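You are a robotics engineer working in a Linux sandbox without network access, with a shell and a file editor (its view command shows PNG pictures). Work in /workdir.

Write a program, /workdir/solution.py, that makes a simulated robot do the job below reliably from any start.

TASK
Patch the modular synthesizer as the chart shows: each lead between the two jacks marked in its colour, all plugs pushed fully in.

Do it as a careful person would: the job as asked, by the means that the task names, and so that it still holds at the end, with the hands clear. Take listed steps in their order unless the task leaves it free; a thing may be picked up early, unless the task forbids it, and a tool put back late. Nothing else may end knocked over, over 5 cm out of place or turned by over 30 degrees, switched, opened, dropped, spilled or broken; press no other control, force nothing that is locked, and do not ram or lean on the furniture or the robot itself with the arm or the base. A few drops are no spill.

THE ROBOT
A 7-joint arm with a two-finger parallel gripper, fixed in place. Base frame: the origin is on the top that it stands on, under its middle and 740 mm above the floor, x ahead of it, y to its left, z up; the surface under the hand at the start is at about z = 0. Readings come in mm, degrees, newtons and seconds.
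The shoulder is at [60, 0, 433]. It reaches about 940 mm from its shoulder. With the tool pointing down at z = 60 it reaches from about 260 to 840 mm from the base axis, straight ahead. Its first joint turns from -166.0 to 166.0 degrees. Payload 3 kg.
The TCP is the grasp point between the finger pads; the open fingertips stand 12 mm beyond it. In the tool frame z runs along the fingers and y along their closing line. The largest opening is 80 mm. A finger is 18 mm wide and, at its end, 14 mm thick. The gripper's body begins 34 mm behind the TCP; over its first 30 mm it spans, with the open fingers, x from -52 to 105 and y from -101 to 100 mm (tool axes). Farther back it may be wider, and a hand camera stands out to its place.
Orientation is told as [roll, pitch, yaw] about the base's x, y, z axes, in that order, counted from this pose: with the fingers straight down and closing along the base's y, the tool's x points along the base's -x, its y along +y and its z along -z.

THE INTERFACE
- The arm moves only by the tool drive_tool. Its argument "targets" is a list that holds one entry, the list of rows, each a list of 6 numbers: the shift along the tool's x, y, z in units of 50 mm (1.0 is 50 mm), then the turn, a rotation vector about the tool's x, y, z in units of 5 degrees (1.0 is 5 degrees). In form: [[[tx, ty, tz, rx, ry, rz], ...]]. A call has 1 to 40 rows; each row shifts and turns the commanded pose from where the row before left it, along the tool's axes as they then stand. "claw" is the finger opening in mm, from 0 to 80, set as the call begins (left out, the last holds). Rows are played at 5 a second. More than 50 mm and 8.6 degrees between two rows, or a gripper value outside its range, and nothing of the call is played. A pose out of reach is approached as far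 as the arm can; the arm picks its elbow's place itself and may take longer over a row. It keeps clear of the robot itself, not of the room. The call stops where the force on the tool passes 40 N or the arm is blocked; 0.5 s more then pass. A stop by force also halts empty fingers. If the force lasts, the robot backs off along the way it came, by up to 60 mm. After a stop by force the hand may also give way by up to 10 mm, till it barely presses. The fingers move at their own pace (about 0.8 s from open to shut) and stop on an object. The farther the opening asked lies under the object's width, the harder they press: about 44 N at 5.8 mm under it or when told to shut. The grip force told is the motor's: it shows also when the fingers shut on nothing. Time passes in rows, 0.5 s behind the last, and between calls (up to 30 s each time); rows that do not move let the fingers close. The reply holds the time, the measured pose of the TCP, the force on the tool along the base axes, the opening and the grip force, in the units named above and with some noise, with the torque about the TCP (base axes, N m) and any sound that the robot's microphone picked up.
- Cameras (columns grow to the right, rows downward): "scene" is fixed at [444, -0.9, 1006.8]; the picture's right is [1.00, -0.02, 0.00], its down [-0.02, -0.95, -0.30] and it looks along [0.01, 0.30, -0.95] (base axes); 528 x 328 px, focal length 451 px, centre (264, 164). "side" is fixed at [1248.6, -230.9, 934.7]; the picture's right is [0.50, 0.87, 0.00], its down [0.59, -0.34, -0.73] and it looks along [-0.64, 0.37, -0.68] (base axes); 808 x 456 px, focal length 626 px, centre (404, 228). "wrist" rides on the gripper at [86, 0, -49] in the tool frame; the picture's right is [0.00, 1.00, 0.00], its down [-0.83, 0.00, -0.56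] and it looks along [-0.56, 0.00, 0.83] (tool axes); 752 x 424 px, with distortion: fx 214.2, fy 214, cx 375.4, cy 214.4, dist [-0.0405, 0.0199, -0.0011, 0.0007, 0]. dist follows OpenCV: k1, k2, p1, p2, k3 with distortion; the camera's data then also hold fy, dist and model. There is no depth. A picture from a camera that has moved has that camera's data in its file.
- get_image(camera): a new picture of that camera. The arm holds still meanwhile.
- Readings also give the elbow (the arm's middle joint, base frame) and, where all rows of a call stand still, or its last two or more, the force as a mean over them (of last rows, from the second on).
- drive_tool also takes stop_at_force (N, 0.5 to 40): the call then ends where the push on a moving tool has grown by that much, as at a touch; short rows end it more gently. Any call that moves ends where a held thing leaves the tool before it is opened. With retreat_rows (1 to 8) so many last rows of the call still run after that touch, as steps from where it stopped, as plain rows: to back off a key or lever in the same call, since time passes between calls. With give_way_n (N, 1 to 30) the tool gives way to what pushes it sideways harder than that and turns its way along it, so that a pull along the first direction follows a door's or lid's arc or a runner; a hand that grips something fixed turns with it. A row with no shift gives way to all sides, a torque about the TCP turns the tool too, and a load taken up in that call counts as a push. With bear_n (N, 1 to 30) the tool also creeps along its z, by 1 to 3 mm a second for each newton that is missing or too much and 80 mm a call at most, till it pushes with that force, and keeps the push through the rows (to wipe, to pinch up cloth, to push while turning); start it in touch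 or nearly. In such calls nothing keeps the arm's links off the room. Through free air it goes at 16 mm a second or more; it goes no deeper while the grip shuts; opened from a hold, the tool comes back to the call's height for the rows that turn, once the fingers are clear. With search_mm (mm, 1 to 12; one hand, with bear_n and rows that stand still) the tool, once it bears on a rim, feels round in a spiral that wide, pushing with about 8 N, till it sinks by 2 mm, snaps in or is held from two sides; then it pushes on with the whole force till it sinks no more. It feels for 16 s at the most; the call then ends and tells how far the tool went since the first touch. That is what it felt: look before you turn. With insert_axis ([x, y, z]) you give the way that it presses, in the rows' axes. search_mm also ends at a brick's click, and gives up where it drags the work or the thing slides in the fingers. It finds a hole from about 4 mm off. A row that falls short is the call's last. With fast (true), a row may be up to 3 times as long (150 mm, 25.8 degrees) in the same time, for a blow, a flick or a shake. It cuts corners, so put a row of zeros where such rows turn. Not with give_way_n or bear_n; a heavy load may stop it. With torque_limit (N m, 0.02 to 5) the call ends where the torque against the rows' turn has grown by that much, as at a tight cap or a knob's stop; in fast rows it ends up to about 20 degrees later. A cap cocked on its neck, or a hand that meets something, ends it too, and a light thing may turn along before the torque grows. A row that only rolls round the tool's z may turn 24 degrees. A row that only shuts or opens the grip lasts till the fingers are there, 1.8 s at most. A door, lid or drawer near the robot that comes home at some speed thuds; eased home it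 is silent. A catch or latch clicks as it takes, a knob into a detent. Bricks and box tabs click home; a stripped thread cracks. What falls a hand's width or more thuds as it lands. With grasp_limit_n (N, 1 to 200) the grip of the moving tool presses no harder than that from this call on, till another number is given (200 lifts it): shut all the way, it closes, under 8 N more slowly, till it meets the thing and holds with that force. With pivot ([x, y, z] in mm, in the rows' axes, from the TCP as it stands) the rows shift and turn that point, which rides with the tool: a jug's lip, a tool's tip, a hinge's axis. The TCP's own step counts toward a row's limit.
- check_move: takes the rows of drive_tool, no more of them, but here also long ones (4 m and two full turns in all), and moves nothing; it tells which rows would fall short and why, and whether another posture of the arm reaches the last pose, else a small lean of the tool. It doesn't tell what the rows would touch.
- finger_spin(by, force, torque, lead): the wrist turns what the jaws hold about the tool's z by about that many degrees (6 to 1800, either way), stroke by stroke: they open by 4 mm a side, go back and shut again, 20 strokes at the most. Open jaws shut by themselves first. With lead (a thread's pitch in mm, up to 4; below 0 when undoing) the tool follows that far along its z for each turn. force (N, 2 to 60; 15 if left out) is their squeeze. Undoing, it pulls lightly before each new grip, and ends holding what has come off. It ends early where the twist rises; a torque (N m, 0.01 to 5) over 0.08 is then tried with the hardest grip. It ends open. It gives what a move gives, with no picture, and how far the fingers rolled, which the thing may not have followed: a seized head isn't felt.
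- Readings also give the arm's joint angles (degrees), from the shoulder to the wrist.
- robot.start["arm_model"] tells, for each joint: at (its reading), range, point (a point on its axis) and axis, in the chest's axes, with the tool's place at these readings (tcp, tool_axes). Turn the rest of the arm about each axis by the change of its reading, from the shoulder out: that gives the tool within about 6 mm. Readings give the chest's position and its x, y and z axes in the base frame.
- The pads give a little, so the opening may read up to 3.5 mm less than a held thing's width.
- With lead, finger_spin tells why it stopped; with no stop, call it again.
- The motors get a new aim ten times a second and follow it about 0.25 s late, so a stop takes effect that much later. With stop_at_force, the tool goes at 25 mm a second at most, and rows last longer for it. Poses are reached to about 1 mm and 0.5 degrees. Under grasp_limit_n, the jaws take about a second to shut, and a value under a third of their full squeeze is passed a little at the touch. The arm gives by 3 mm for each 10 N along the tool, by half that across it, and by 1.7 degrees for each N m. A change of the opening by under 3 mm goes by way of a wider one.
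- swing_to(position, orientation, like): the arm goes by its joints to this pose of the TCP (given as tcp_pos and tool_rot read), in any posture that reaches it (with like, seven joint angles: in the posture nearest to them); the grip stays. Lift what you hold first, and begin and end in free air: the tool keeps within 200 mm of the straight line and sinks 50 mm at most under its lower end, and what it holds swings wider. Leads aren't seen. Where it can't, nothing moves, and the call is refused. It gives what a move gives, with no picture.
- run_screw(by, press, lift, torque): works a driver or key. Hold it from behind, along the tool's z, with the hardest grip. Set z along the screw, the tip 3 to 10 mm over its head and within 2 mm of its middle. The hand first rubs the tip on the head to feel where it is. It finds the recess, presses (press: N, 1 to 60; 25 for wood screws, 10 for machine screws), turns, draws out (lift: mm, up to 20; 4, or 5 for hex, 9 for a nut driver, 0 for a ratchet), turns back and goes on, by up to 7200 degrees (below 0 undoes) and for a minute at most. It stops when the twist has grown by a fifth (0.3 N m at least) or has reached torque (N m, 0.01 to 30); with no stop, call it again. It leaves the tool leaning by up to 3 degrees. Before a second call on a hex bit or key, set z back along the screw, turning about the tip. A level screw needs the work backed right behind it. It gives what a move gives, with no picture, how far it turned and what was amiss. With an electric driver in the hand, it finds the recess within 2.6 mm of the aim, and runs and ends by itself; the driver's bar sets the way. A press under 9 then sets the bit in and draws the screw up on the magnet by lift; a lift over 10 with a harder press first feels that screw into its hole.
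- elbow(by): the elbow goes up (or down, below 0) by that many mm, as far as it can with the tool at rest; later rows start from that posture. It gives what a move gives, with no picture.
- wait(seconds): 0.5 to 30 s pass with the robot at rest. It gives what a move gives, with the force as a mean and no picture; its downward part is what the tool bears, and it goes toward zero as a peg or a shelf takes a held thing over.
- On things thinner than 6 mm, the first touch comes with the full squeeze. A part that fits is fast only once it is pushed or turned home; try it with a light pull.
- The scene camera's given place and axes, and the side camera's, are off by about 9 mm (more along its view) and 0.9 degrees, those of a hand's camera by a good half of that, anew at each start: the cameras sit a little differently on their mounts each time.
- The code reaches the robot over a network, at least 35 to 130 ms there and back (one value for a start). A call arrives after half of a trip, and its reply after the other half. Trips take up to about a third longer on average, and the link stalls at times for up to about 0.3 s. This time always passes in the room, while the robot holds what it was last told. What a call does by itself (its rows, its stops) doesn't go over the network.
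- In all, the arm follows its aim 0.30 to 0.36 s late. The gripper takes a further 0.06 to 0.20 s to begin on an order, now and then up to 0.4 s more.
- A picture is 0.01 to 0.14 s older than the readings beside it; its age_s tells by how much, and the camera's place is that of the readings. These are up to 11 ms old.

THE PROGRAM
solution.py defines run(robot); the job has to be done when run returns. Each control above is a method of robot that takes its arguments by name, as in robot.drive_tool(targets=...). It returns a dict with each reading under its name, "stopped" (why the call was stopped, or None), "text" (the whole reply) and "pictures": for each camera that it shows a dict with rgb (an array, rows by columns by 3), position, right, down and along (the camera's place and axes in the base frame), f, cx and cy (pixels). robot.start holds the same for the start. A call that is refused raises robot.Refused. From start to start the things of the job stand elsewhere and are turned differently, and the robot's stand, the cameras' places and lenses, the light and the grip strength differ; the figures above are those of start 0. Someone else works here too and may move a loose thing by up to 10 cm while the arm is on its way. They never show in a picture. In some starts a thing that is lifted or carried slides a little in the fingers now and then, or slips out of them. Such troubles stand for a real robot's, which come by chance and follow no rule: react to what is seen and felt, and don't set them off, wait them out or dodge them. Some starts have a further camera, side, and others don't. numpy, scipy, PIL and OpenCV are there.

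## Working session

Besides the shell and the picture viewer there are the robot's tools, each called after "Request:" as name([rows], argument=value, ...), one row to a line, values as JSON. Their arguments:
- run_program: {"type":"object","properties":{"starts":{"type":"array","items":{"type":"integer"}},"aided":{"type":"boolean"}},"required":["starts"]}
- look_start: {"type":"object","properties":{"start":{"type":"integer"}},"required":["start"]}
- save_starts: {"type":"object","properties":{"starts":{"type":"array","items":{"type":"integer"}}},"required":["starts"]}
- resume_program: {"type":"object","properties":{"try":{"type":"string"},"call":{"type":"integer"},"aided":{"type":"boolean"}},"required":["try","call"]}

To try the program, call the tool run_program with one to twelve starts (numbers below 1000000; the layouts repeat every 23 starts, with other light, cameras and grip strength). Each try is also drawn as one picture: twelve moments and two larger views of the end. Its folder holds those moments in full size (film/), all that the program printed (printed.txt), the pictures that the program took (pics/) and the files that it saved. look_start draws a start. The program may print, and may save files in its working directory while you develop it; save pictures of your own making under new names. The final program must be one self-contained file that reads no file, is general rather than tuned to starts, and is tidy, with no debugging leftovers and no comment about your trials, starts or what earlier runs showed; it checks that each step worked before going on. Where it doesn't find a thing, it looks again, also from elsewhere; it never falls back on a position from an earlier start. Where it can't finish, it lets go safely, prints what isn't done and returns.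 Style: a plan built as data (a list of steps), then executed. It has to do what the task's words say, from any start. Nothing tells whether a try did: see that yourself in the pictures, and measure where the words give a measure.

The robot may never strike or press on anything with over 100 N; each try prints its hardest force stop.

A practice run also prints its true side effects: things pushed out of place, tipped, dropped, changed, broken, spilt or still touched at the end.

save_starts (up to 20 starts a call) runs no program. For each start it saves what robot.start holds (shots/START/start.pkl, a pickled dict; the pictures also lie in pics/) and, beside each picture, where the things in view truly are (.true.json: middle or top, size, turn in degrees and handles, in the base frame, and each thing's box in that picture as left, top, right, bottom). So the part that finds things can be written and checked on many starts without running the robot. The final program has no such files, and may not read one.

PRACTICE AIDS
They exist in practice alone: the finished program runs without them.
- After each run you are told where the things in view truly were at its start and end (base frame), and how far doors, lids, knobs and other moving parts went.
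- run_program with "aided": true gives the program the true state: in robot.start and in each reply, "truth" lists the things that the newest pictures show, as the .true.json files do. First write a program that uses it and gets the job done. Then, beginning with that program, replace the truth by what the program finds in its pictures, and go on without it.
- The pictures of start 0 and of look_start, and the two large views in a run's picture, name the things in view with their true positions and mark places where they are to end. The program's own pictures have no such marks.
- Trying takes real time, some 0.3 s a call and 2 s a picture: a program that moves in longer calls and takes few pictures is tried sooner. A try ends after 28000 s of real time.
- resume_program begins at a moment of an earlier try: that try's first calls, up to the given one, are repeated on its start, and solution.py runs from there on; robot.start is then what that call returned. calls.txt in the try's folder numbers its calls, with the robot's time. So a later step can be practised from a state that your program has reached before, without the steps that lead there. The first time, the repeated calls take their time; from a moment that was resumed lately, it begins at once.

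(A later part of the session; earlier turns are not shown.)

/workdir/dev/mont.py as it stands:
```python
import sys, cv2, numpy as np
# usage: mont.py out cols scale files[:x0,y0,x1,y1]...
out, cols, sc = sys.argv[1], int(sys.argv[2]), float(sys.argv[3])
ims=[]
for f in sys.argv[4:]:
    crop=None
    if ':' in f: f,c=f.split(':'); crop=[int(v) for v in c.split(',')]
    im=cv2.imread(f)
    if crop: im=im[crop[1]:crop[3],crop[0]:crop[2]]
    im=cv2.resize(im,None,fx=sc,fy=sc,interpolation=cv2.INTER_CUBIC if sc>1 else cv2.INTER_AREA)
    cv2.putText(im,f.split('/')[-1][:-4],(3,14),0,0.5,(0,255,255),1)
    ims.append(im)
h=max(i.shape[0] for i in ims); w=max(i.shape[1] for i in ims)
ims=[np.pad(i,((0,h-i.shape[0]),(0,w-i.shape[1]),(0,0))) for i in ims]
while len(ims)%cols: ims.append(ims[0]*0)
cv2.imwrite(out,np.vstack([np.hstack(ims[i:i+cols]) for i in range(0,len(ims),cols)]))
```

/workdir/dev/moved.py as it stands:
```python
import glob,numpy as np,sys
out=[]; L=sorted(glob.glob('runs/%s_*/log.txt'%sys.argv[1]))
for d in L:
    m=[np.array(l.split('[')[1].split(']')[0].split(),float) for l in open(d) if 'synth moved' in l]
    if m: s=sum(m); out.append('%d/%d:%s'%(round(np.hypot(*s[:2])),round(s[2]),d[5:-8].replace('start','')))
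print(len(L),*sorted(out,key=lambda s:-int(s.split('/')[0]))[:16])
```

```bash
cd /workdir && cat src/a_head.py src/b_arm.py src/g_room.py; ls runs | tail -15; ls runs/035_start64 | head -50
```

```text
"""Patches the modular synthesizer as its chart shows, with the wrist camera and by touch.

Lengths are in mm, angles in degrees, forces in newtons; places are in the base frame.
"""
from contextlib import suppress
from dataclasses import dataclass, replace
from functools import cached_property, partial
from itertools import combinations, permutations, product
from typing import Callable

import cv2
import numpy as np
from scipy import ndimage
from scipy.optimize import least_squares, minimize
from scipy.sparse.csgraph import dijkstra
from scipy.spatial import cKDTree
from scipy.spatial.transform import Rotation

UP = np.array([0.0, 0.0, 1.0])


class Trouble(Exception):
    """A step did not work out."""


class Lost(Trouble):
    """The synthesizer cannot be found, so the hand cannot safely work near it."""


def first(results):
    """The first result that is not None."""
    return next(filter(None, results), None)


def toward(heading):
    """Level unit vector with this heading."""
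    angle = np.radians(heading)
    return np.moveaxis(np.array([np.cos(angle), np.sin(angle), 0 * angle]), 0, -1)


def heading_of(vector):
    return float(np.degrees(np.arctan2(vector[1], vector[0])))


def wrapped(angle):
    return (angle + 180) % 360 - 180


def length(vector):
    return np.linalg.norm(vector, axis=-1)


def level(point, z=0.0):
    return np.array([point[0], point[1], z], float)


@dataclass(frozen=True)
class Frame:
    """Place of a thing on the table: x runs to its right and y to its back."""
    x: float
    y: float
    yaw: float
    z: float = 0.0

    @cached_property
    def axes(self):
        return np.array([toward(self.yaw), toward(self.yaw + 90), UP])

    def to_base(self, points):
        return np.asarray(points, float) @ self.axes + [self.x, self.y, self.z]

    def from_base(self, points):
        return (np.asarray(points, float) - [self.x, self.y, self.z]) @ self.axes.T


# ---------------------------------------------------------------- the arm

SHOULDER = np.array([60.0, 0.0, 433.0])
UPPER_ARM, FOREARM, FOREARM_CROOK = 326.6, 392.8, 12.1
WRIST_BACK, WRIST_ASIDE, WRIST_BULGE, WRIST_RADIUS = 207.0, 88.0, 82.0, 72.0
WRIST_NEAR, WRIST_FAR = 240.0, 690.0        # easy distances of the wrist from the shoulder
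LEAST_BEND = -27.0                          # of the wrist, a little short of the joint's stop
CAMERA_IN_TOOL = np.array([86.0, 0.0, -49.0])


def azimuth(point):
    return heading_of(point - SHOULDER)


def posture(at, along):
    """For a tool at this place that points this way: the wrist's distance from the shoulder, and its bend."""
    flange = at - WRIST_BACK * along - SHOULDER
    ahead, aside = (flange * along).sum(-1), length(np.cross(flange, along)) - WRIST_ASIDE
    stretch = np.hypot(ahead, aside)
    cos = (stretch ** 2 + FOREARM ** 2 - UPPER_ARM ** 2) / (2 * stretch * FOREARM)
    return stretch, np.degrees(np.arctan2(aside, ahead) - np.arccos(np.clip(cos, -1, 1))) - FOREARM_CROOK


def wrist_balls(at, along):
    """For a tool at this place that points this way: the middles of the wrist and of the bulge on its left."""
    flange = at - WRIST_BACK * along
    left = np.cross(along, SHOULDER - flange)
    left /= length(left)[..., None]
    middle = flange + WRIST_ASIDE * np.cross(left, along)
    return np.array([middle, middle + WRIST_BULGE * left])


@dataclass(frozen=True, eq=False)
class Pose:
    """Tool pose: the camera's side faces `heading`, and `tilt` lifts that side."""
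    at: np.ndarray
    heading: float
    tilt: float

    @cached_property
    def axes(self):
        ahead = toward(self.heading)
        cos, sin = np.cos(np.radians(self.tilt)), np.sin(np.radians(self.tilt))
        return np.column_stack([cos * ahead + sin * UP, toward(self.heading - 90), sin * ahead - cos * UP])

    @property
    def wrist(self):
        return wrist_balls(self.at, self.axes[:, 2])

    @cached_property
    def stretch(self):
        return posture(self.at, self.axes[:, 2])[0]

    @property
    def bend(self):
        return posture(self.at, self.axes[:, 2])[1]

    def shifted(self, by):
        return replace(self, at=self.at + by)

    def drawn_back(self, distance):
        return self.shifted(-distance * self.axes[:, 2])

    def to_base(self, point):
        return self.at + self.axes @ point

    def eased(self, near=WRIST_NEAR, far=WRIST_FAR):
        """This pose, moved toward or away from the robot until it is in easy reach."""
        pose, outward = self, toward(azimuth(self.at))
        for _ in range(40):
            missing = np.clip(pose.stretch, near, far) - pose.stretch
            if abs(missing) < 0.5:
                break
            pose = pose.shifted(missing * outward)
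        return pose

    def reaching_out(self):
        """This pose, moved away from the robot until the upper arm leans forward."""
        pose, outward = self, toward(azimuth(self.at))
        while length(pose.wrist[0] - SHOULDER - 120 * outward - 304 * UP) < FOREARM or pose.stretch < 270:
            pose = pose.shifted(5 * outward)
        return pose.eased()


def aimed(point, heading, tilt, by=(0.0, 0.0, 0.0)):
    """Pose that puts the tool's point `by` on `point`, the heading counted in the last joint's range."""
    at = point - Pose(point, heading, tilt).axes @ by
    least = azimuth(at) + 45
    return Pose(at, (heading - least) % 360 + least, tilt)


def between(start, end, part):
    return Pose(start.at + part * (end.at - start.at), start.heading + part * (end.heading - start.heading),
                start.tilt + part * (end.tilt - start.tilt))


def line(start, end, step=40.0):
    """Poses on the straight way from start to end."""
    turn = np.hypot(end.heading - start.heading, end.tilt - start.tilt)
    count = int(max(length(end.at - start.at) / step, turn / 7)) + 1
    return [between(start, end, part) for part in np.arange(1, count + 1) / count]


def through(poses, step):
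    """Poses on the straight ways from each of these to the next."""
    return [pose for start, end in zip(poses, poses[1:]) for pose in line(start, end, step)]


def curve(start, end, step=40.0):
    """Poses from start to end that go round the robot and stay in reach."""
    near = min(WRIST_NEAR, start.stretch, end.stretch)
    far = max(WRIST_FAR, start.stretch, end.stretch)
    here, there = (np.array([azimuth(p.at), length(level(p.at - SHOULDER)), p.at[2]]) for p in (start, end))
    poses = line(start, end, step)
    bent = []
    for index, pose in enumerate(poses, 1):
        angle, radius, z = here + (there - here) * index / len(poses)
        bent.append(replace(pose, at=level(SHOULDER, z) + radius * toward(angle)).eased(near, far))
    return bent


class Arm:
    """Drives the tool through poses and keeps the latest readings."""

    def __init__(self, robot):
        self.robot = robot
        self.snaps = 0              # plugs heard to snap in, less those heard to pop out
        self.read(robot.start)

    def read(self, reply):
        at = np.array(reply["tcp_pos"], float)
        self.axes = Rotation.from_euler("xyz", reply["tool_rot"], degrees=True).as_matrix() * [-1, 1, -1]
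        self.joints = reply["joint angles"]
        rough = azimuth(at) + 180 - self.joints[6]
        heading = rough + wrapped(heading_of(self.axes[:, 1]) + 90 - rough)
        self.pose = Pose(at, heading, heading_of([-self.axes[2, 2], self.axes[2, 0]]))
        self.opening = reply["grip_width"]
        self.clock = reply["clock"]  #D
        self.force = np.array(reply.get("mean force", reply["wrist_force"]), float)
        self.stopped = reply.get("stopped")
        heard = str(reply.get("heard", ""))
        self.snaps += heard.count("snap") - heard.count("pop")

    def order(self, control, **arguments):
        try:
            self.read(control(**arguments))
        except self.robot.Refused as refusal:
            raise Trouble(f"the robot refused a move ({refusal})") from None

    def rows(self, poses, shift=48.0, turn=8.3):
        rows, at, axes = [], self.pose.at, self.axes
        for pose in poses:
            spin = Rotation.from_matrix(axes.T @ pose.axes).as_rotvec(degrees=True)
            count = int(max(length(pose.at - at) / shift, length(spin) / turn)) + 1
            for _ in range(count):
                rows.append(np.r_[(pose.at - at) @ axes / 50, spin / 5] / count)
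                axes = axes @ Rotation.from_rotvec(spin / count, degrees=True).as_matrix()
            at = pose.at
        return np.array(rows).tolist()

    def reaches(self, poses):
        """Whether the arm can follow these poses from where it stands."""
        poses = poses[::-(len(poses) // 40 + 1)][::-1]
        try:
            return not self.robot.check_move(targets=[self.rows(poses, 1000, 170)]).get("would fall short")
        except self.robot.Refused:
            return False

    def follow(self, poses, rest=0, **options):
        """Goes through the poses; False if something stopped the tool on the way."""
        rows = self.rows(poses) + [[0.0] * 6] * rest
        for done in range(0, len(rows), 40):
            self.order(self.robot.drive_tool, targets=[rows[done:done + 40]], **options)
            if self.stopped:
                if 'stop_at_force' not in options: note('   stopped:', self.stopped, self.force)  #D
                return False
        if length(self.pose.at - poses[-1].at) > 12:
            raise Trouble("the arm fell short of a pose")
        return True

    def go(self, pose, step=40.0, **options):
        return self.follow(line(self.pose, pose, step), **options)

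    def grip(self, opening):
        self.order(self.robot.drive_tool, targets=[[[0.0] * 6] * 5], claw=opening)

    def is_twisted(self):
        return abs(self.joints[0]) > 145 or abs(self.joints[2]) > 70 or abs(self.joints[4]) > 80

    def swing(self, goal):
        """Goes to a pose by the joints, in short stages, so that the elbow ends on top and the forearm untwisted.

        Returns whether it got there.
        """
        angle, start, joints = azimuth(goal.at), self.pose, np.array(self.joints)
        change = np.array([angle, 5, 0, 140, 0, goal.bend, angle + 180 - goal.heading]) - joints
        for part in np.linspace(0, 1, int(abs(change).max() / 45) + 2)[1:]:
            pose = between(start, goal, part).eased(min(start.stretch, WRIST_NEAR))
            turn = Rotation.from_matrix(pose.axes * [-1, 1, -1]).as_euler("xyz", degrees=True)
            try:
                self.read(self.robot.swing_to(position=pose.at.tolist(), orientation=turn.tolist(),
                                              like=(joints + part * change).tolist()))
            except self.robot.Refused as refusal:  #D
                note('  SWING refused', pose.at, str(refusal)[:100]); return False  #D
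            except self.robot.Refused:
                return False
            note('   ->', self.joints, self.stopped, self.clock)  #D
            if self.stopped:
                raise Trouble(f"the hand was stopped on its way ({self.stopped})")
        return True


def lack(amount, wanted):
    return np.maximum(np.subtract(wanted, amount), 0)


def arcs(headings, bends, spans):
    """Level arcs from the origin, as 21 points each, that start with these headings and bend by so much."""
    steps = toward(headings[:, None] + np.outer(bends, np.linspace(0, 1, 20))) * np.reshape(spans, (-1, 1, 1)) / 20
    return np.insert(steps.cumsum(1), 0, 0, axis=1)


@dataclass(frozen=True, eq=False)
class Catch:
    """The spot, in the synthesizer's frame, at which a cord runs under the case."""
    spot: np.ndarray
    past_corner: float = 0.0        # how far along the edge the cord is best drawn, for it to slip off a corner
    may_jam: bool = False           # beside the corner's cheek

    @property
    def outward(self):
        beyond = level(self.spot - np.clip(self.spot, -CASE_CORNER + 1, CASE_CORNER - 1))
        return beyond / length(beyond)


class Bench:
    """What is known of the workplace, and what follows from it for the hand."""

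    def __init__(self):
        self.synth = self.chart = self.table = None
        self.patch = {}             # colour: the two jacks that the chart marks
        self.plugged = set()        # jacks that hold their plug
        self.snapped = set()        # jacks in which the plug has been heard to snap home
        self.tried = []             # colour and place of each plug that has been put down

    def update(self):
        self.solids = [self.synth.to_base(part) for part in CASE] + [STAND]
        if self.chart:
            self.solids.append(self.chart.to_base(BOARD))
        self.solids += [self.jack(jack) + STANDING_PLUG for jack in self.plugged]
        self.cloud = np.vstack(self.solids + [self.synth.to_base(KNOBS), POST, self.table.clutter])
        self.obstacles, self.footprints = cKDTree(self.cloud), cKDTree(self.cloud[:, :2])

    def jack(self, jack):
        return PANEL.to_base(self.synth, JACKS[jack])

    def open_jacks(self, colour):
        return [jack for jack in self.patch[colour] if jack not in self.plugged]

    def anchor(self, colour):
        """The jack that holds an end of this lead, or None."""
        return next((jack for jack in self.patch[colour] if jack in self.plugged), None)

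    @property
    def front(self):
        return self.synth.yaw - 90

    @property
    def open_place(self):
        return self.synth.to_base((100, -220, 0))

    def off_case(self, points):
        """Distance of points from the case, seen from above."""
        return length(np.maximum(abs(self.synth.from_base(points)) - CASE_CORNER, 0)[..., :2])

    def floor(self, point):
        return PANEL_Z if self.off_case(point) == 0 else 0.0

    def shows(self, picture, points):
        """Whether the picture shows all these points on the table or on the panel."""
        solids = self.solids[len(CASE):] if points[0, 2] > PANEL_Z else self.solids
        return np.all(picture.sample(picture.outside(solids), points))

    def clearance(self, pose, opening):
        """Least distance of the hand from anything but the table and the loose leads."""
        points = (self.cloud - pose.at) @ pose.axes
        wrist = self.obstacles.query(pose.wrist)[0].min() - WRIST_RADIUS
        points = points[(abs(points - (30, 0, -140)) < (110, 130, 180)).all(1)]
        boxes = hand_boxes(opening)[:, None]
        gaps = np.maximum(boxes[..., ::2] - points, points - boxes[..., 1::2])
        return (length(np.maximum(gaps, 0)) + np.minimum(gaps.max(2), 0)).min(initial=min(wrist, 28))

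    def is_clear(self, poses, opening, margin):
        return all(self.clearance(pose, opening) > margin for pose in poses)

    def raised_clear(self, pose, opening, margin):
        """This pose, lifted until the hand has room."""
        while self.clearance(pose, opening) < margin and pose.at[2] < 500:
            pose = pose.shifted(5 * UP)
        return pose

    def overreach(self, pose):
        """How far the hand and the wrist get behind the chart, where there may be a wall."""
        balls = np.vstack([pose.wrist, pose.at, pose.to_base(CAMERA_IN_TOOL)])
        return max(self.chart.from_base(balls)[:, 1].max(), 0) if self.chart else 0

    def catch(self, colour, start):
        """Where a wholly loose lead, followed from `start` on, runs under the case; None if it nowhere does."""
        points, distances = along_lead(self.table.lead(colour), level(start), 17)
        points = points[np.minimum(distances, 1000 + length(points - start)).argsort()]
        gaps, last_joined = self.off_case(points), np.isfinite(distances).sum() - 1
        touching = 1 + np.flatnonzero(((gaps > 0) & (gaps < 7))[1:])
        if self.anchor(colour) is not None or not len(touching):
            return None
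        index = touching[np.cumprod(length(np.diff(points[touching], axis=0)) < 12).sum()]
        if 0 < last_joined < index and 0 < gaps[last_joined] < 30:
            index = last_joined
        before = points[abs(length(points[:index] - points[index]) - 40).argmin()]
        cuts_corner = self.off_case(points[index] + 65 * toward(heading_of(points[index] - before))) > 0
        spot = np.clip(self.synth.from_base(points[index]), -CASE_CORNER - 6, CASE_CORNER + 6)
        to_corner = length((abs(spot) - CASE_CORNER)[:2])
        return Catch(spot, 60 + to_corner, not cuts_corner) if to_corner < (32 if cuts_corner else 18) else Catch(spot)

    def catch_along(self, start, pull):
        """Where on the case's sides a taut cord runs to, from the way it pulls at `start`."""
        sides = surface((-158, 158, -75, 75, 0, PANEL_Z))
        sides = sides[sides[:, 2] < PANEL_Z]
        ways = self.synth.to_base(sides) - start
        return Catch(level(sides[(ways @ pull / length(ways)).argmax()]))

    def places_aloft(self, cords, colour):
        """Places on a half plugged lead, as traced in space, from its loose end on."""
        points, distances = along_lead(cords[colour], self.jack(self.anchor(colour)) + 20 * UP, 17)
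        last = np.nan_to_num(distances, posinf=0).argmax()
        distances = np.where(np.isfinite(distances), distances, distances[last] + 40 + length(points - points[last]))
        places = []
        for index in sorted(np.unique(points // 12, axis=0, return_index=True)[1], key=lambda index: -distances[index]):
            near = length(points - points[index]) < 13
            point = points[near].mean(0)
            heading = heading_of(distances[near] @ (points[near] - point))
            if distances[index] > np.clip(distances.max() - 40, 90, 150) and near.sum() > 9:
                places.append((point, heading, Plug(point, toward(heading))))
        return places

    def other_leads(self, colour):
        loose = [other for other in range(len(COLOURS)) if other != colour]
        return cKDTree(np.vstack([self.table.lead(other)[::5] for other in loose] + [SHOULDER]))

    def litter(self, grasp):
        """Area of the leads under and between the open fingers, but for the piece they are to take."""
        pose, half = grasp.pose, grasp.opening / 2 + 15
        x, y = np.meshgrid(np.arange(-11, 13), np.arange(-half, half + 0.5))
        spots = level(pose.at) + np.outer(x, toward(pose.heading)) + np.outer(y, toward(pose.heading + 90))
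        covered = np.array([self.table.at(self.table.cover[..., colour], spots) > 0.5 for colour in range(len(COLOURS))])
        if grasp.opening:
            covered[grasp.colour] &= abs((spots - pose.at) @ toward(grasp.heading + 90)) > 8.5
        return covered.sum()

    def awkwardness(self, spots, ways, colour, short=20):
        """How hard a plug would be to pick up at these places, or up to so far short of them; 0 is best."""
        likely = spots - np.multiply.outer(np.linspace(0, short, 4), ways)
        costs = (lack(self.footprints.query(spots[:, :2])[0], 130) + 2 * lack(self.table.at(self.table.inland, spots), 70)
                 + lack(self.footprints.query((spots - 90 * ways)[:, :2])[0], 80)
                 + 2 * lack(self.other_leads(colour).query(likely)[0].min(0), 40 + short / 3))
        costs += sum(lack(length(spots - place), 70) for tried, place in self.tried if tried == colour and short > 20)
        for turn in (-25, 25):
            along = (Rotation.from_euler("z", turn, degrees=True).apply(ways) - UP) / np.sqrt(2)
            stretch, bend = posture(spots + 15 * UP, along)
            room = self.obstacles.query(wrist_balls(likely[2] - 20 * ways + 15 * UP, along))[0].min(0) - WRIST_RADIUS
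            costs += 0.5 * (lack(stretch, 255) + lack(670, stretch) + lack(room, 10)) + lack(bend, LEAST_BEND + 5)
        return costs

    def track_from(self, colour, jack, longest):
        """The arc from a jack to the best place for the loose plug of the lead in it."""
        turns, bends, spans = np.array(list(product(range(-90, 91, 6), (0, -45, 45, -90, 90), range(longest, 199, -20)))).T
        tracks = level(self.jack(jack)) + arcs(self.front + turns, bends, spans)
        costs = (self.awkwardness(tracks[:, -1], toward(self.front + turns + 0.8 * bends), colour, 100)
                 + 0.4 * (longest - spans) + 0.1 * abs(turns) + 0.25 * abs(bends))
        k = costs.argmin(); note('  spot', self.synth.from_base(tracks[k, -1])[:2].round(), turns[k], bends[k], spans[k], 'cost %.0f' % costs.min())  #D
        return tracks[costs.argmin()]

    def track_for(self, colour):
        """The arc on the table along which a hanging lead is best laid out."""
        headings, bends = np.array(list(product(range(0, 360, 20), (-170, -110, -55, 0, 55, 110, 170)))).T
        shapes = arcs(headings, bends, CORD_LENGTH + 20)
        ends = self.synth.to_base([(x, y, 0) for x in range(-200, 321, 40) for y in range(-330, -179, 30)])
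        tracks = np.vstack(ends[:, None, None] + shapes - shapes[:, -1:])
        some, ways = tracks[:, ::2], tracks[:, -1] - tracks[:, -5]
        costs = (2 * lack(self.table.at(self.table.inland, some), 70) + 2 * lack(self.off_case(some), 90)
                 + lack(length((some - SHOULDER)[..., :2]), 300) + lack(700, length((some - SHOULDER)[..., :2]))).max(1)
        best = costs.argsort()[:600]
        costs = (costs[best] + self.awkwardness(tracks[best, -1], ways[best] / length(ways[best])[:, None], colour, 50)
                 + 2 * lack(self.footprints.query(some[best, :, :2])[0], 70).max(1)
                 + lack(self.other_leads(colour).query(some[best])[0], 60).mean(1))
        note('  track', self.synth.from_base(tracks[best[costs.argmin()]][::10])[:, :2].round().tolist(), 'cost %.0f' % costs.min())  #D
        return tracks[best[costs.argmin()]]


032_start63
033_start69
034_start64
035_start64
035_start69
035_start71
035_start73
035_start74
035_start75
035_start77
035_start78
035_start85
035_start86
035_start87
035_start89
air20.png
air22.png
air25.png
calls.txt
film
film.png
log.txt
map01.png
map02.png
map03.png
map04.png
map05.png
map06.png
map07.png
map08.png
map09.png
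map10.png
map11.png
map12.png
map13.png
map14.png
map15.png
map16.png
map17.png
map18.png
map19.png
map21.png
map23.png
map24.png
pics
printed.txt
solution.py
state.pkl
```

```bash
cd /workdir && grep -n "" runs/035_start64/log.txt | sed -n '/map17/,/map24/p' | cut -c1-420; cat dev/pf.py | head -30; sed -n '655,700p' runs/035_start64/calls.txt | cut -c1-150
```

```text
168:red open [3, 6] [([-318, 40, 5], 1, 0), ([-278, 41, 5], 1, 0)] t=1137 call=620 map17
169:  untwist [375.7  71.1 217.4] [-88.1, -11.6, 102.9, 150.2, 13.4, 56.7, -10.7] 1137.4
170:   -> [-49.6, 6.3, 61.2, 149.5, -7.7, 46.7, 6.1] None 1140.6
171:   -> [-17.7, 5.3, 29.7, 148.6, -4.5, 36.4, 3.5] None 1142.5
172:   -> [17.7, 7.4, -4.8, 147.3, 1.5, 25.6, -0.9] None 1144.5
173:  taken at [ 0.4 -0.9 -0.1] z 15.1 width 8.4
174:  side 0 clear 5.2 bend 7
175:  local [ 1.2 -1.9 -0.4] 0.84
176:  in hand: match 0.87 tip moved [ 1.2 -0.7] 8.3
177:  peck 0.0 0.0 [ 0.3 -0.2 -0.2] depth 8.5 [-0.2  0.   3.9]
178:   heard snap call 651
179:  push depth 15.3 snap [ 0.  -0.4 -0.6] [-102.4, 31.0, 13.3, 150.0, 83.5, 39.5, -179.4]
180:== plug the red lead into jack 7
181:red open [6] [([-243, 64, 3], -83, -5)] t=1200 call=659 map18
182:  grasp red plug [-228.   66.    5.] turn 0 tilt 18 litter 6
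183:  taken at [-0.4  0.2  0. ] z 14.5 width 8.4
184:  spot [ 229. -235.] 30 45 320 cost 45
185:  TROUBLE the hand was stopped on its way (stopped in row 18: the force on the tool changed by as much as was asked; the commanded pose now lies on the row's line, as far along as the tool got) [-73.6, 17.6, 4.6, 151.3, -64.1, 21.5, -33.1] t=1232 call=669
186:  spot [ 142. -323.] 30 0 320 cost 45
187:  TROUBLE in let_go the hand was stopped on its way (stopped in row 4: the force on the tool changed by as much as was asked; the commanded pose now lies on the row's line, as far along as the tool got)
188:  synth moved [-31.8 -48.7  23.9] 0.48
189:  full survey
190:red open [6] [] t=1280 call=704 map19
191:  ALOFT air20
192:  grasp red plug [  0.  78. 137.] turn 0 tilt 0 litter inf
193:  taken at [-0.5 -0.1 -3. ] z 134.2 width 2.8
194:  spot [-218. -200.] -30 -45 260 cost 38
195:  untwist [ 253.1 -326.1  215.2] [-156.9, 12.2, 90.8, 158.8, -30.8, 24.3, -192.3] 1320.0
196:   -> [-143.3, 12.8, 77.5, 155.2, -30.1, 25.1, -193.0] None 1321.5
197:   -> [-98.0, 5.9, 36.7, 152.5, -8.7, 23.1, -208.1] None 1323.8
198:   -> [-85.1, 8.0, 24.2, 148.6, -7.2, 24.5, -209.1] None 1325.2
199:  taut 122.39938618701855 [ 1.6 -0.3 -0.3]
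200:  synth moved [ 6.1  1.6 -2.1] 0.72
201:  full survey
202:  synth moved [ 4.1  1.7 -0.6] 0.48
203:red open [6] [] t=1375 call=761 map21
204:  ALOFT air22
205:  grasp red plug [ -12. -159.    8.] turn 180 tilt 0 litter inf
206:  taken at [0.4 0.  0.2] z 12.5 width 3.2
207:  spot [-137. -254.] -30 0 240 cost 44
208:  TROUBLE the hand was stopped on its way (stopped in row 27: the force on the tool changed by as much as was asked; the commanded pose now lies on the row's line, as far along as the tool got) [-64.9, 29.2, -16.7, 148.9, 69.3, 8.2, 2.0] t=1418 call=789
209:  spot [ 184. -282.] 18 45 320 cost 45
210:  TROUBLE in let_go the hand was stopped on its way (stopped in row 6: the force on the tool changed by as much as was asked; the commanded pose now lies on the row's line, as far along as the tool got)
211:red open [6] [([-77, -105, 10], -69, 0)] t=1442 call=806 map23
212:  grasp red plug [ -71. -103.   10.] turn 228 tilt 46 litter 6
213:  taken at [-1.2 -0.8  0.2] z 15.3 width 8.2
214:  spot [  81. -350.] 18 0 320 cost 58
215:red open [6] [([25, -300, 6], -21, -4)] t=1489 call=826 map24
import sys,glob
def pf(run,call,before=1,after=0):
    g=[int(l.split()[0]) for l in open(f'/workdir/runs/{run}/calls.txt') if 'get_image' in l]
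    f=sorted([x for x in glob.glob(f'/workdir/runs/{run}/pics/*.png') if '/000_' not in x],key=lambda x:int(x.split('/')[-1].split('_')[0]))
    k=sum(c<=call for c in g); return f[k-before:k+after]
if __name__=='__main__':
    a=sys.argv; print(' '.join(x+(':'+a[5] if len(a)>5 and 'wrist' in x else '') for x in pf(a[1],int(a[2]),int(a[3]),int(a[4]))))
655 1197.5 s drive_tool
656 1197.7 s get_image
657 1197.9 s check_move
658 1200.3 s drive_tool
659 1200.4 s get_image
660 1201.9 s check_move
661 1202.2 s check_move
662 1206.5 s drive_tool
663 1210.6 s drive_tool
664 1213.4 s drive_tool
665 1215.6 s drive_tool
666 1218.0 s drive_tool
667 1218.3 s check_move
668 1218.5 s check_move
669 1232.5 s drive_tool
670 1232.6 s get_image
671 1235.2 s drive_tool
672 1235.5 s check_move
673 1235.6 s check_move
674 1239.1 s drive_tool
675 1242.3 s drive_tool
676 1244.3 s drive_tool
677 1245.7 s drive_tool
678 1245.9 s check_move
679 1250.7 s drive_tool
680 1250.8 s get_image
681 1251.3 s check_move
682 1253.5 s drive_tool
683 1253.6 s get_image
684 1254.1 s check_move
685 1257.7 s drive_tool
686 1257.9 s get_image
687 1258.1 s check_move
688 1260.5 s drive_tool
689 1260.6 s get_image
690 1261.6 s check_move
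691 1266.4 s drive_tool
692 1266.5 s get_image
693 1266.7 s check_move
694 1269.7 s drive_tool
695 1269.8 s get_image
696 1270.0 s check_move
697 1273.8 s drive_tool
698 1274.0 s get_image
699 1274.1 s check_move
700 1276.8 s drive_tool
```

View /workdir/runs/035_start64/map18.png

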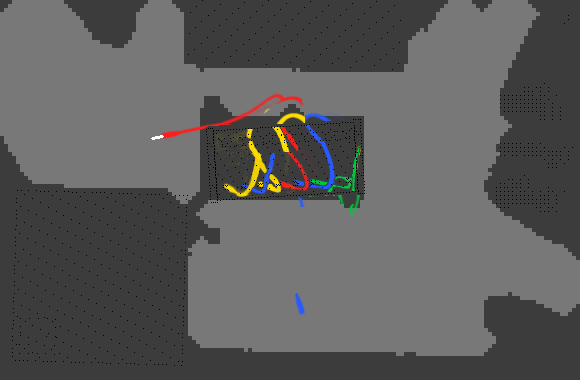

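```bash
cd /workdir && python3 dev/pf.py 035_start64 670 3 0; python3 dev/pf.py 035_start64 790 1 0; python3 dev/mont.py v/a.png 2 1.3 $(python3 dev/pf.py 035_start64 670 3 0) $(python3 dev/pf.py 035_start64 790 1 0)
```

```text
/workdir/runs/035_start64/pics/715_wrist.png /workdir/runs/035_start64/pics/718_wrist.png /workdir/runs/035_start64/pics/729_side.png
/workdir/runs/035_start64/pics/852_side.png
```

View /workdir/v/a.png

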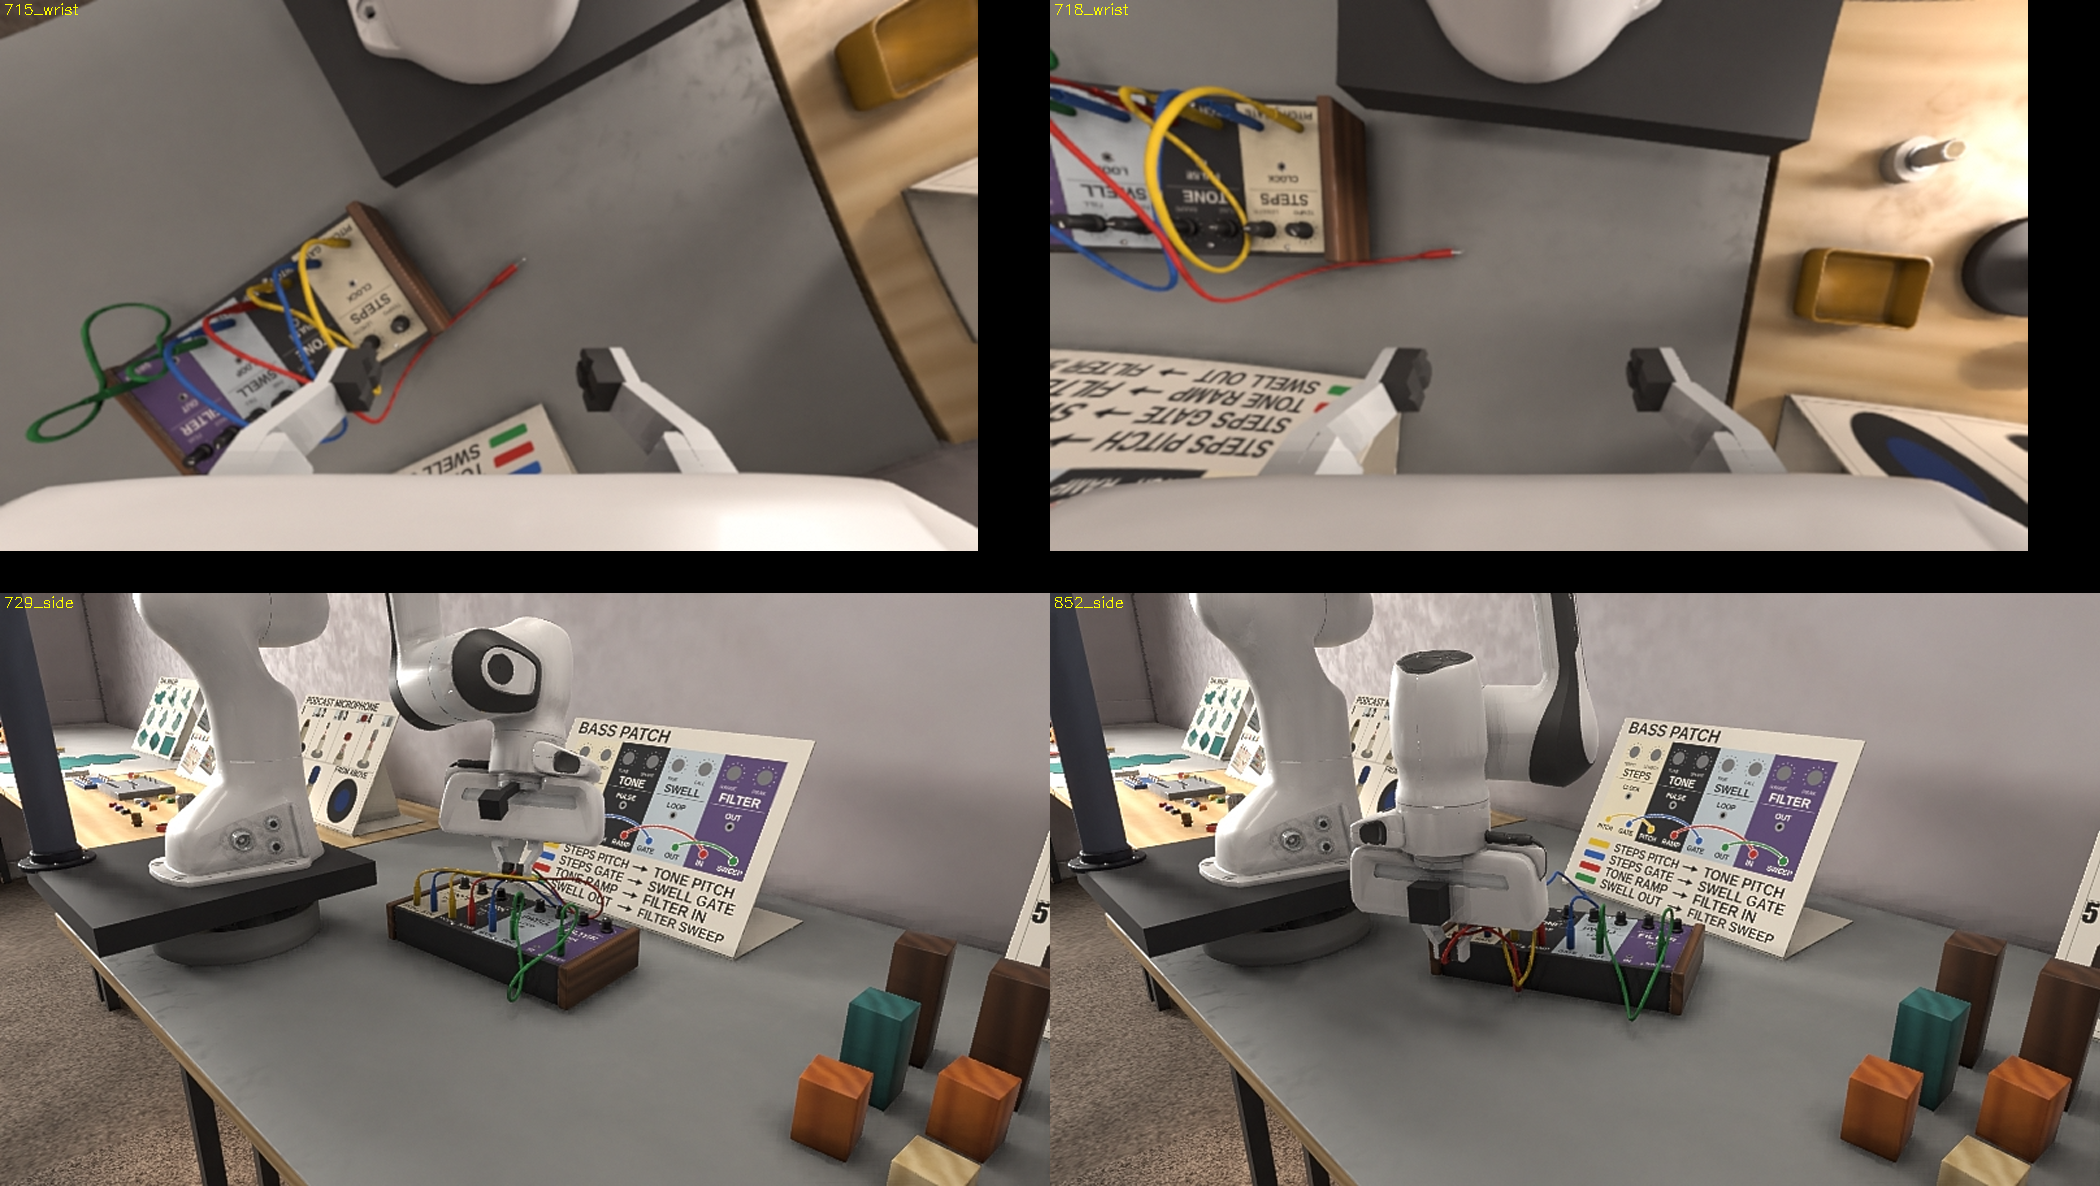

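```bash
cd /workdir && ls runs/035_start64/pics | grep -v wrist | head -30; ls runs/035_start64/film; python3 - <<'E'
import cv2,numpy as np,glob
fs=sorted(glob.glob('runs/035_start64/pics/*side.png'),key=lambda f:int(f.split('/')[-1].split('_')[0]))
ims=[cv2.resize(cv2.imread(f)[150:380,230:600],None,fx=2,fy=2) for f in fs]
for f,i in zip(fs,ims): cv2.putText(i,f.split('/')[-1],(5,20),0,0.7,(0,255,255),2)
while len(ims)%2: ims.append(ims[0]*0)
cv2.imwrite('v/a.png',np.vstack([np.hstack(ims[i:i+2]) for i in range(0,len(ims),2)]))
E
grep -n "synth moved" runs/035_start64/log.txt
```

```text
000_scene.json
000_scene.png
000_side.json
000_side.png
066_side.json
066_side.png
092_side.json
092_side.png
127_side.json
127_side.png
150_side.json
150_side.png
179_side.json
179_side.png
434_side.json
434_side.png
729_side.json
729_side.png
852_side.json
852_side.png
00_0s.png
01_52s.png
02_93s.png
03_158s.png
04_250s.png
05_389s.png
06_543s.png
07_744s.png
08_920s.png
09_1135s.png
10_1340s.png
11_1597s.png
25:  synth moved [-16.9  -7.4   7.7] 0.67
38:  synth moved [-8.9 -8.2  6.2] 0.67
43:  synth moved [ 5.8  1.8 -2.7] 0.65
45:  synth moved [ 9.4  1.7 -3.8] 0.65
47:  synth moved [ 8.6  0.8 -3.9] 0.65
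188:  synth moved [-31.8 -48.7  23.9] 0.48
200:  synth moved [ 6.1  1.6 -2.1] 0.72
202:  synth moved [ 4.1  1.7 -0.6] 0.48
219:  synth moved [-0.3 -2.2  0.6] 0.66
```

View /workdir/v/a.png

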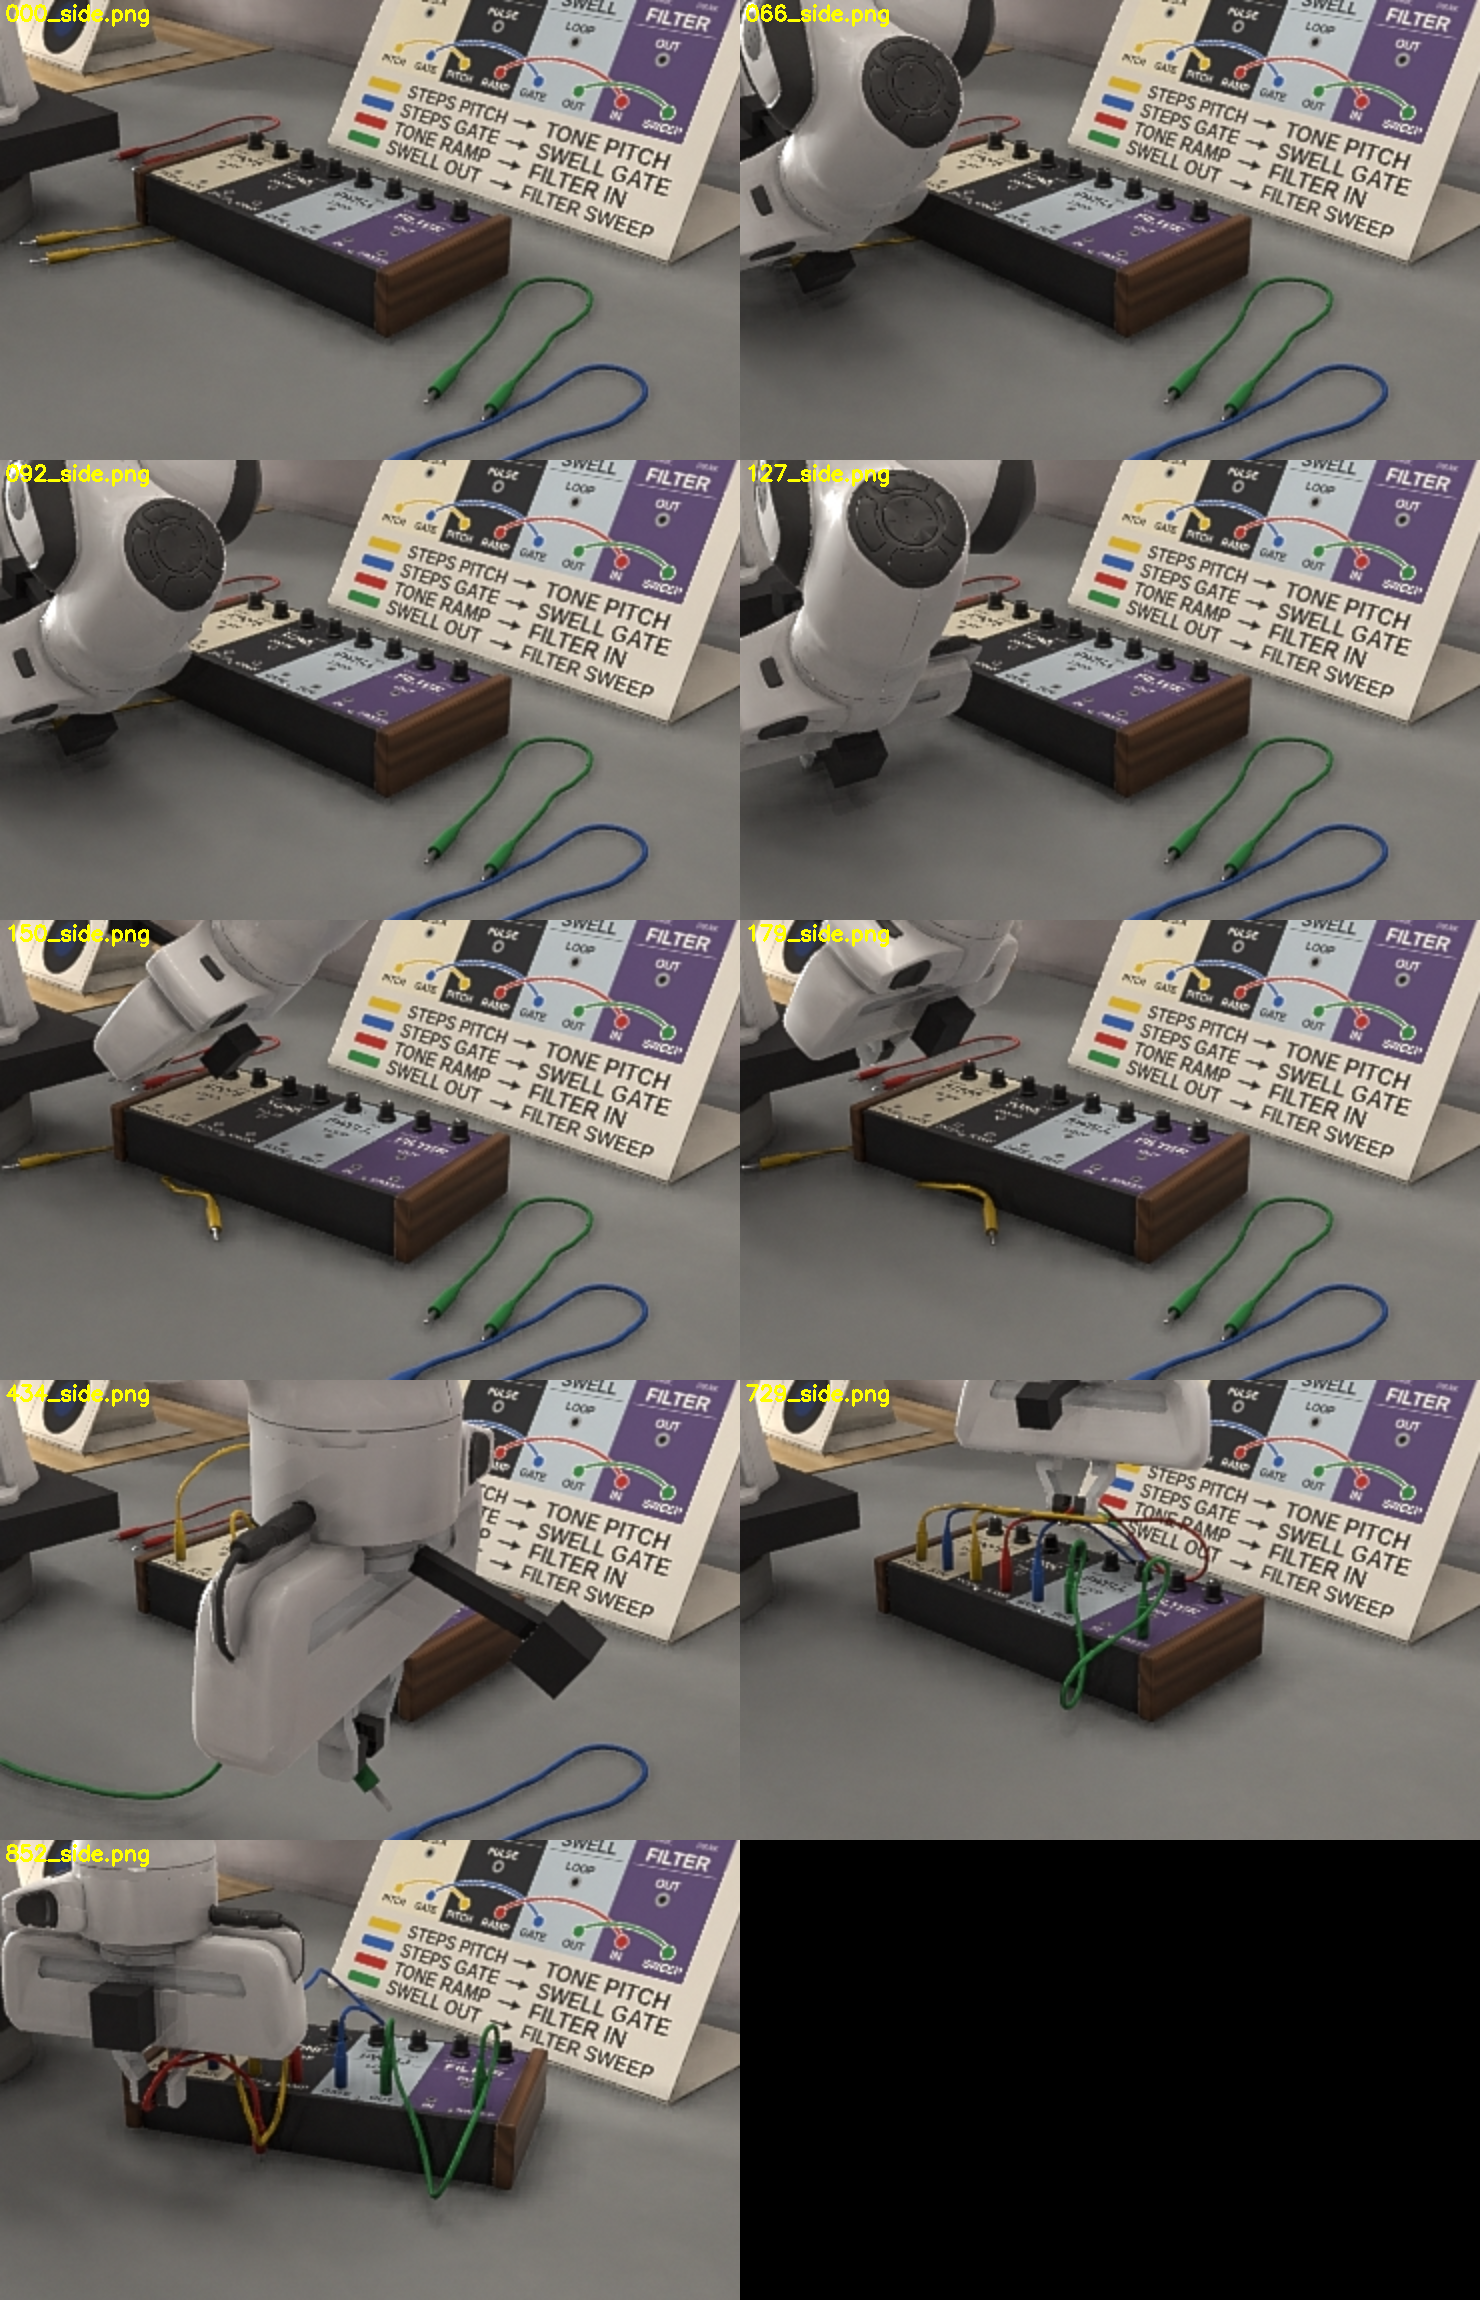

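```bash
cd /workdir && for s in 64 85 87 89; do echo "--- $s"; grep -n -E "SWEEP|synth moved|put the synth|pull at|FAILED|TROUBLE|thud" runs/035_start$s/log.txt | cut -c1-210 | head -24; done; python3 dev/moved.py '0(2[6-9]|35)'
```

```text
--- 64
23:  pull at [-96. -72.   0.] from z 92, 79 45 past 0
24:  TROUBLE the cord did not come out from under the case (stopped in row 12: the held thing left the tool; the commanded pose is now the measured one) [-64.2, 23.8, -5.7, 153.0, 4.0, 48.4, -3.2] t=204 call=12
25:  synth moved [-16.9  -7.4   7.7] 0.67
30:  pull at [-93. -73.  -0.] from z 92, 77 35 past 0
31:  TROUBLE the cord did not come out from under the case (stopped in row 14: the held thing left the tool; the commanded pose is now the measured one) [-59.0, 15.9, -18.0, 158.9, 9.3, 41.3, -6.9] t=250 call=1
36:  pull at [-78. -73.  -0.] from z 109, 75 55 past 0
38:  synth moved [-8.9 -8.2  6.2] 0.67
41:== put the synthesizer back
42:  SWEEP 0 20 0 50.12519805056324 [-0.6 -0.6  0.5]
43:  synth moved [ 5.8  1.8 -2.7] 0.65
44:  SWEEP 0 20 30 36.26325986968292 [ 0.3 -0.8  0.1]
45:  synth moved [ 9.4  1.7 -3.8] 0.65
46:  SWEEP 20 20 60 19.154848578340527 [0.2 0.1 0. ]
47:  synth moved [ 8.6  0.8 -3.9] 0.65
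79:  pull at [160.  48.   0.] from z 131, 0 -15 past 84
94:  TROUBLE there is no clear way to a pose [-129.3, 45.9, 30.9, 107.2, -37.1, 37.5, -183.2] t=730 call=384
100:  TROUBLE in let_go there is no clear way to a pose
185:  TROUBLE the hand was stopped on its way (stopped in row 18: the force on the tool changed by as much as was asked; the commanded pose now lies on the row's line, as far along as the tool got) [-73.6, 17.6
187:  TROUBLE in let_go the hand was stopped on its way (stopped in row 4: the force on the tool changed by as much as was asked; the commanded pose now lies on the row's line, as far along as the tool got)
188:  synth moved [-31.8 -48.7  23.9] 0.48
200:  synth moved [ 6.1  1.6 -2.1] 0.72
202:  synth moved [ 4.1  1.7 -0.6] 0.48
208:  TROUBLE the hand was stopped on its way (stopped in row 27: the force on the tool changed by as much as was asked; the commanded pose now lies on the row's line, as far along as the tool got) [-64.9, 29.2
210:  TROUBLE in let_go the hand was stopped on its way (stopped in row 6: the force on the tool changed by as much as was asked; the commanded pose now lies on the row's line, as far along as the tool got)
--- 85
18:  pull at [-154.  -77.    0.] from z 93, 96 55 past 66
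19:  TROUBLE the cord did not come out from under the case (stopped in row 7: the held thing left the tool; the commanded pose is now the measured one) [-27.3, 24.9, -12.7, 155.9, 13.4, 56.2, -6.4] t=87 call=56
20:  synth moved [-12.8  -5.1   5.7] 0.88
25:  pull at [-160.  -61.   -0.] from z 102, 70 55 past 72
26:  pull at [158. -75.   0.] from z 300, 0 -15 past 0
28:  synth moved [-11.1  -7.9   5.8] 0.92
31:== put the synthesizer back
32:FAILED put the synthesizer back the arm fell short of a pose
36:  synth moved [ 6.3 -1.7 -0.9] 0.86
65:  pull at [160. -45.  -0.] from z 160, 0 45 past 0
67:  synth moved [-6.2  1.7 -2.6] 0.83
--- 87
20:  pull at [-99. -72.   0.] from z 92, 73 45 past 0
22:  synth moved [-15.5  -6.5   6.5] 0.75
25:== put the synthesizer back
26:FAILED put the synthesizer back the arm fell short of a pose
--- 89
14:  pull at [-160.  -52.    1.] from z 119, 0 55 past 80
16:   heard thud call 65
18:  TROUBLE the hand was stopped on its way (stopped in row 7: the held thing left the tool; the commanded pose is now the measured one) [40.9, -54.3, -4.6, 141.1, -3.7, 93.1, 7.5] t=108 call=65
23:  pull at [-158.   -4.    1.] from z 93, -92 20 past 0
31:  pull at [151. -76.   1.] from z 91, 0 45 past 66
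32:  pull at [158. -12.   0.] from z 114, 0 45 past 0
34:  synth moved [38.5 11.2 17.1] 0.69
37:== put the synthesizer back
0
```

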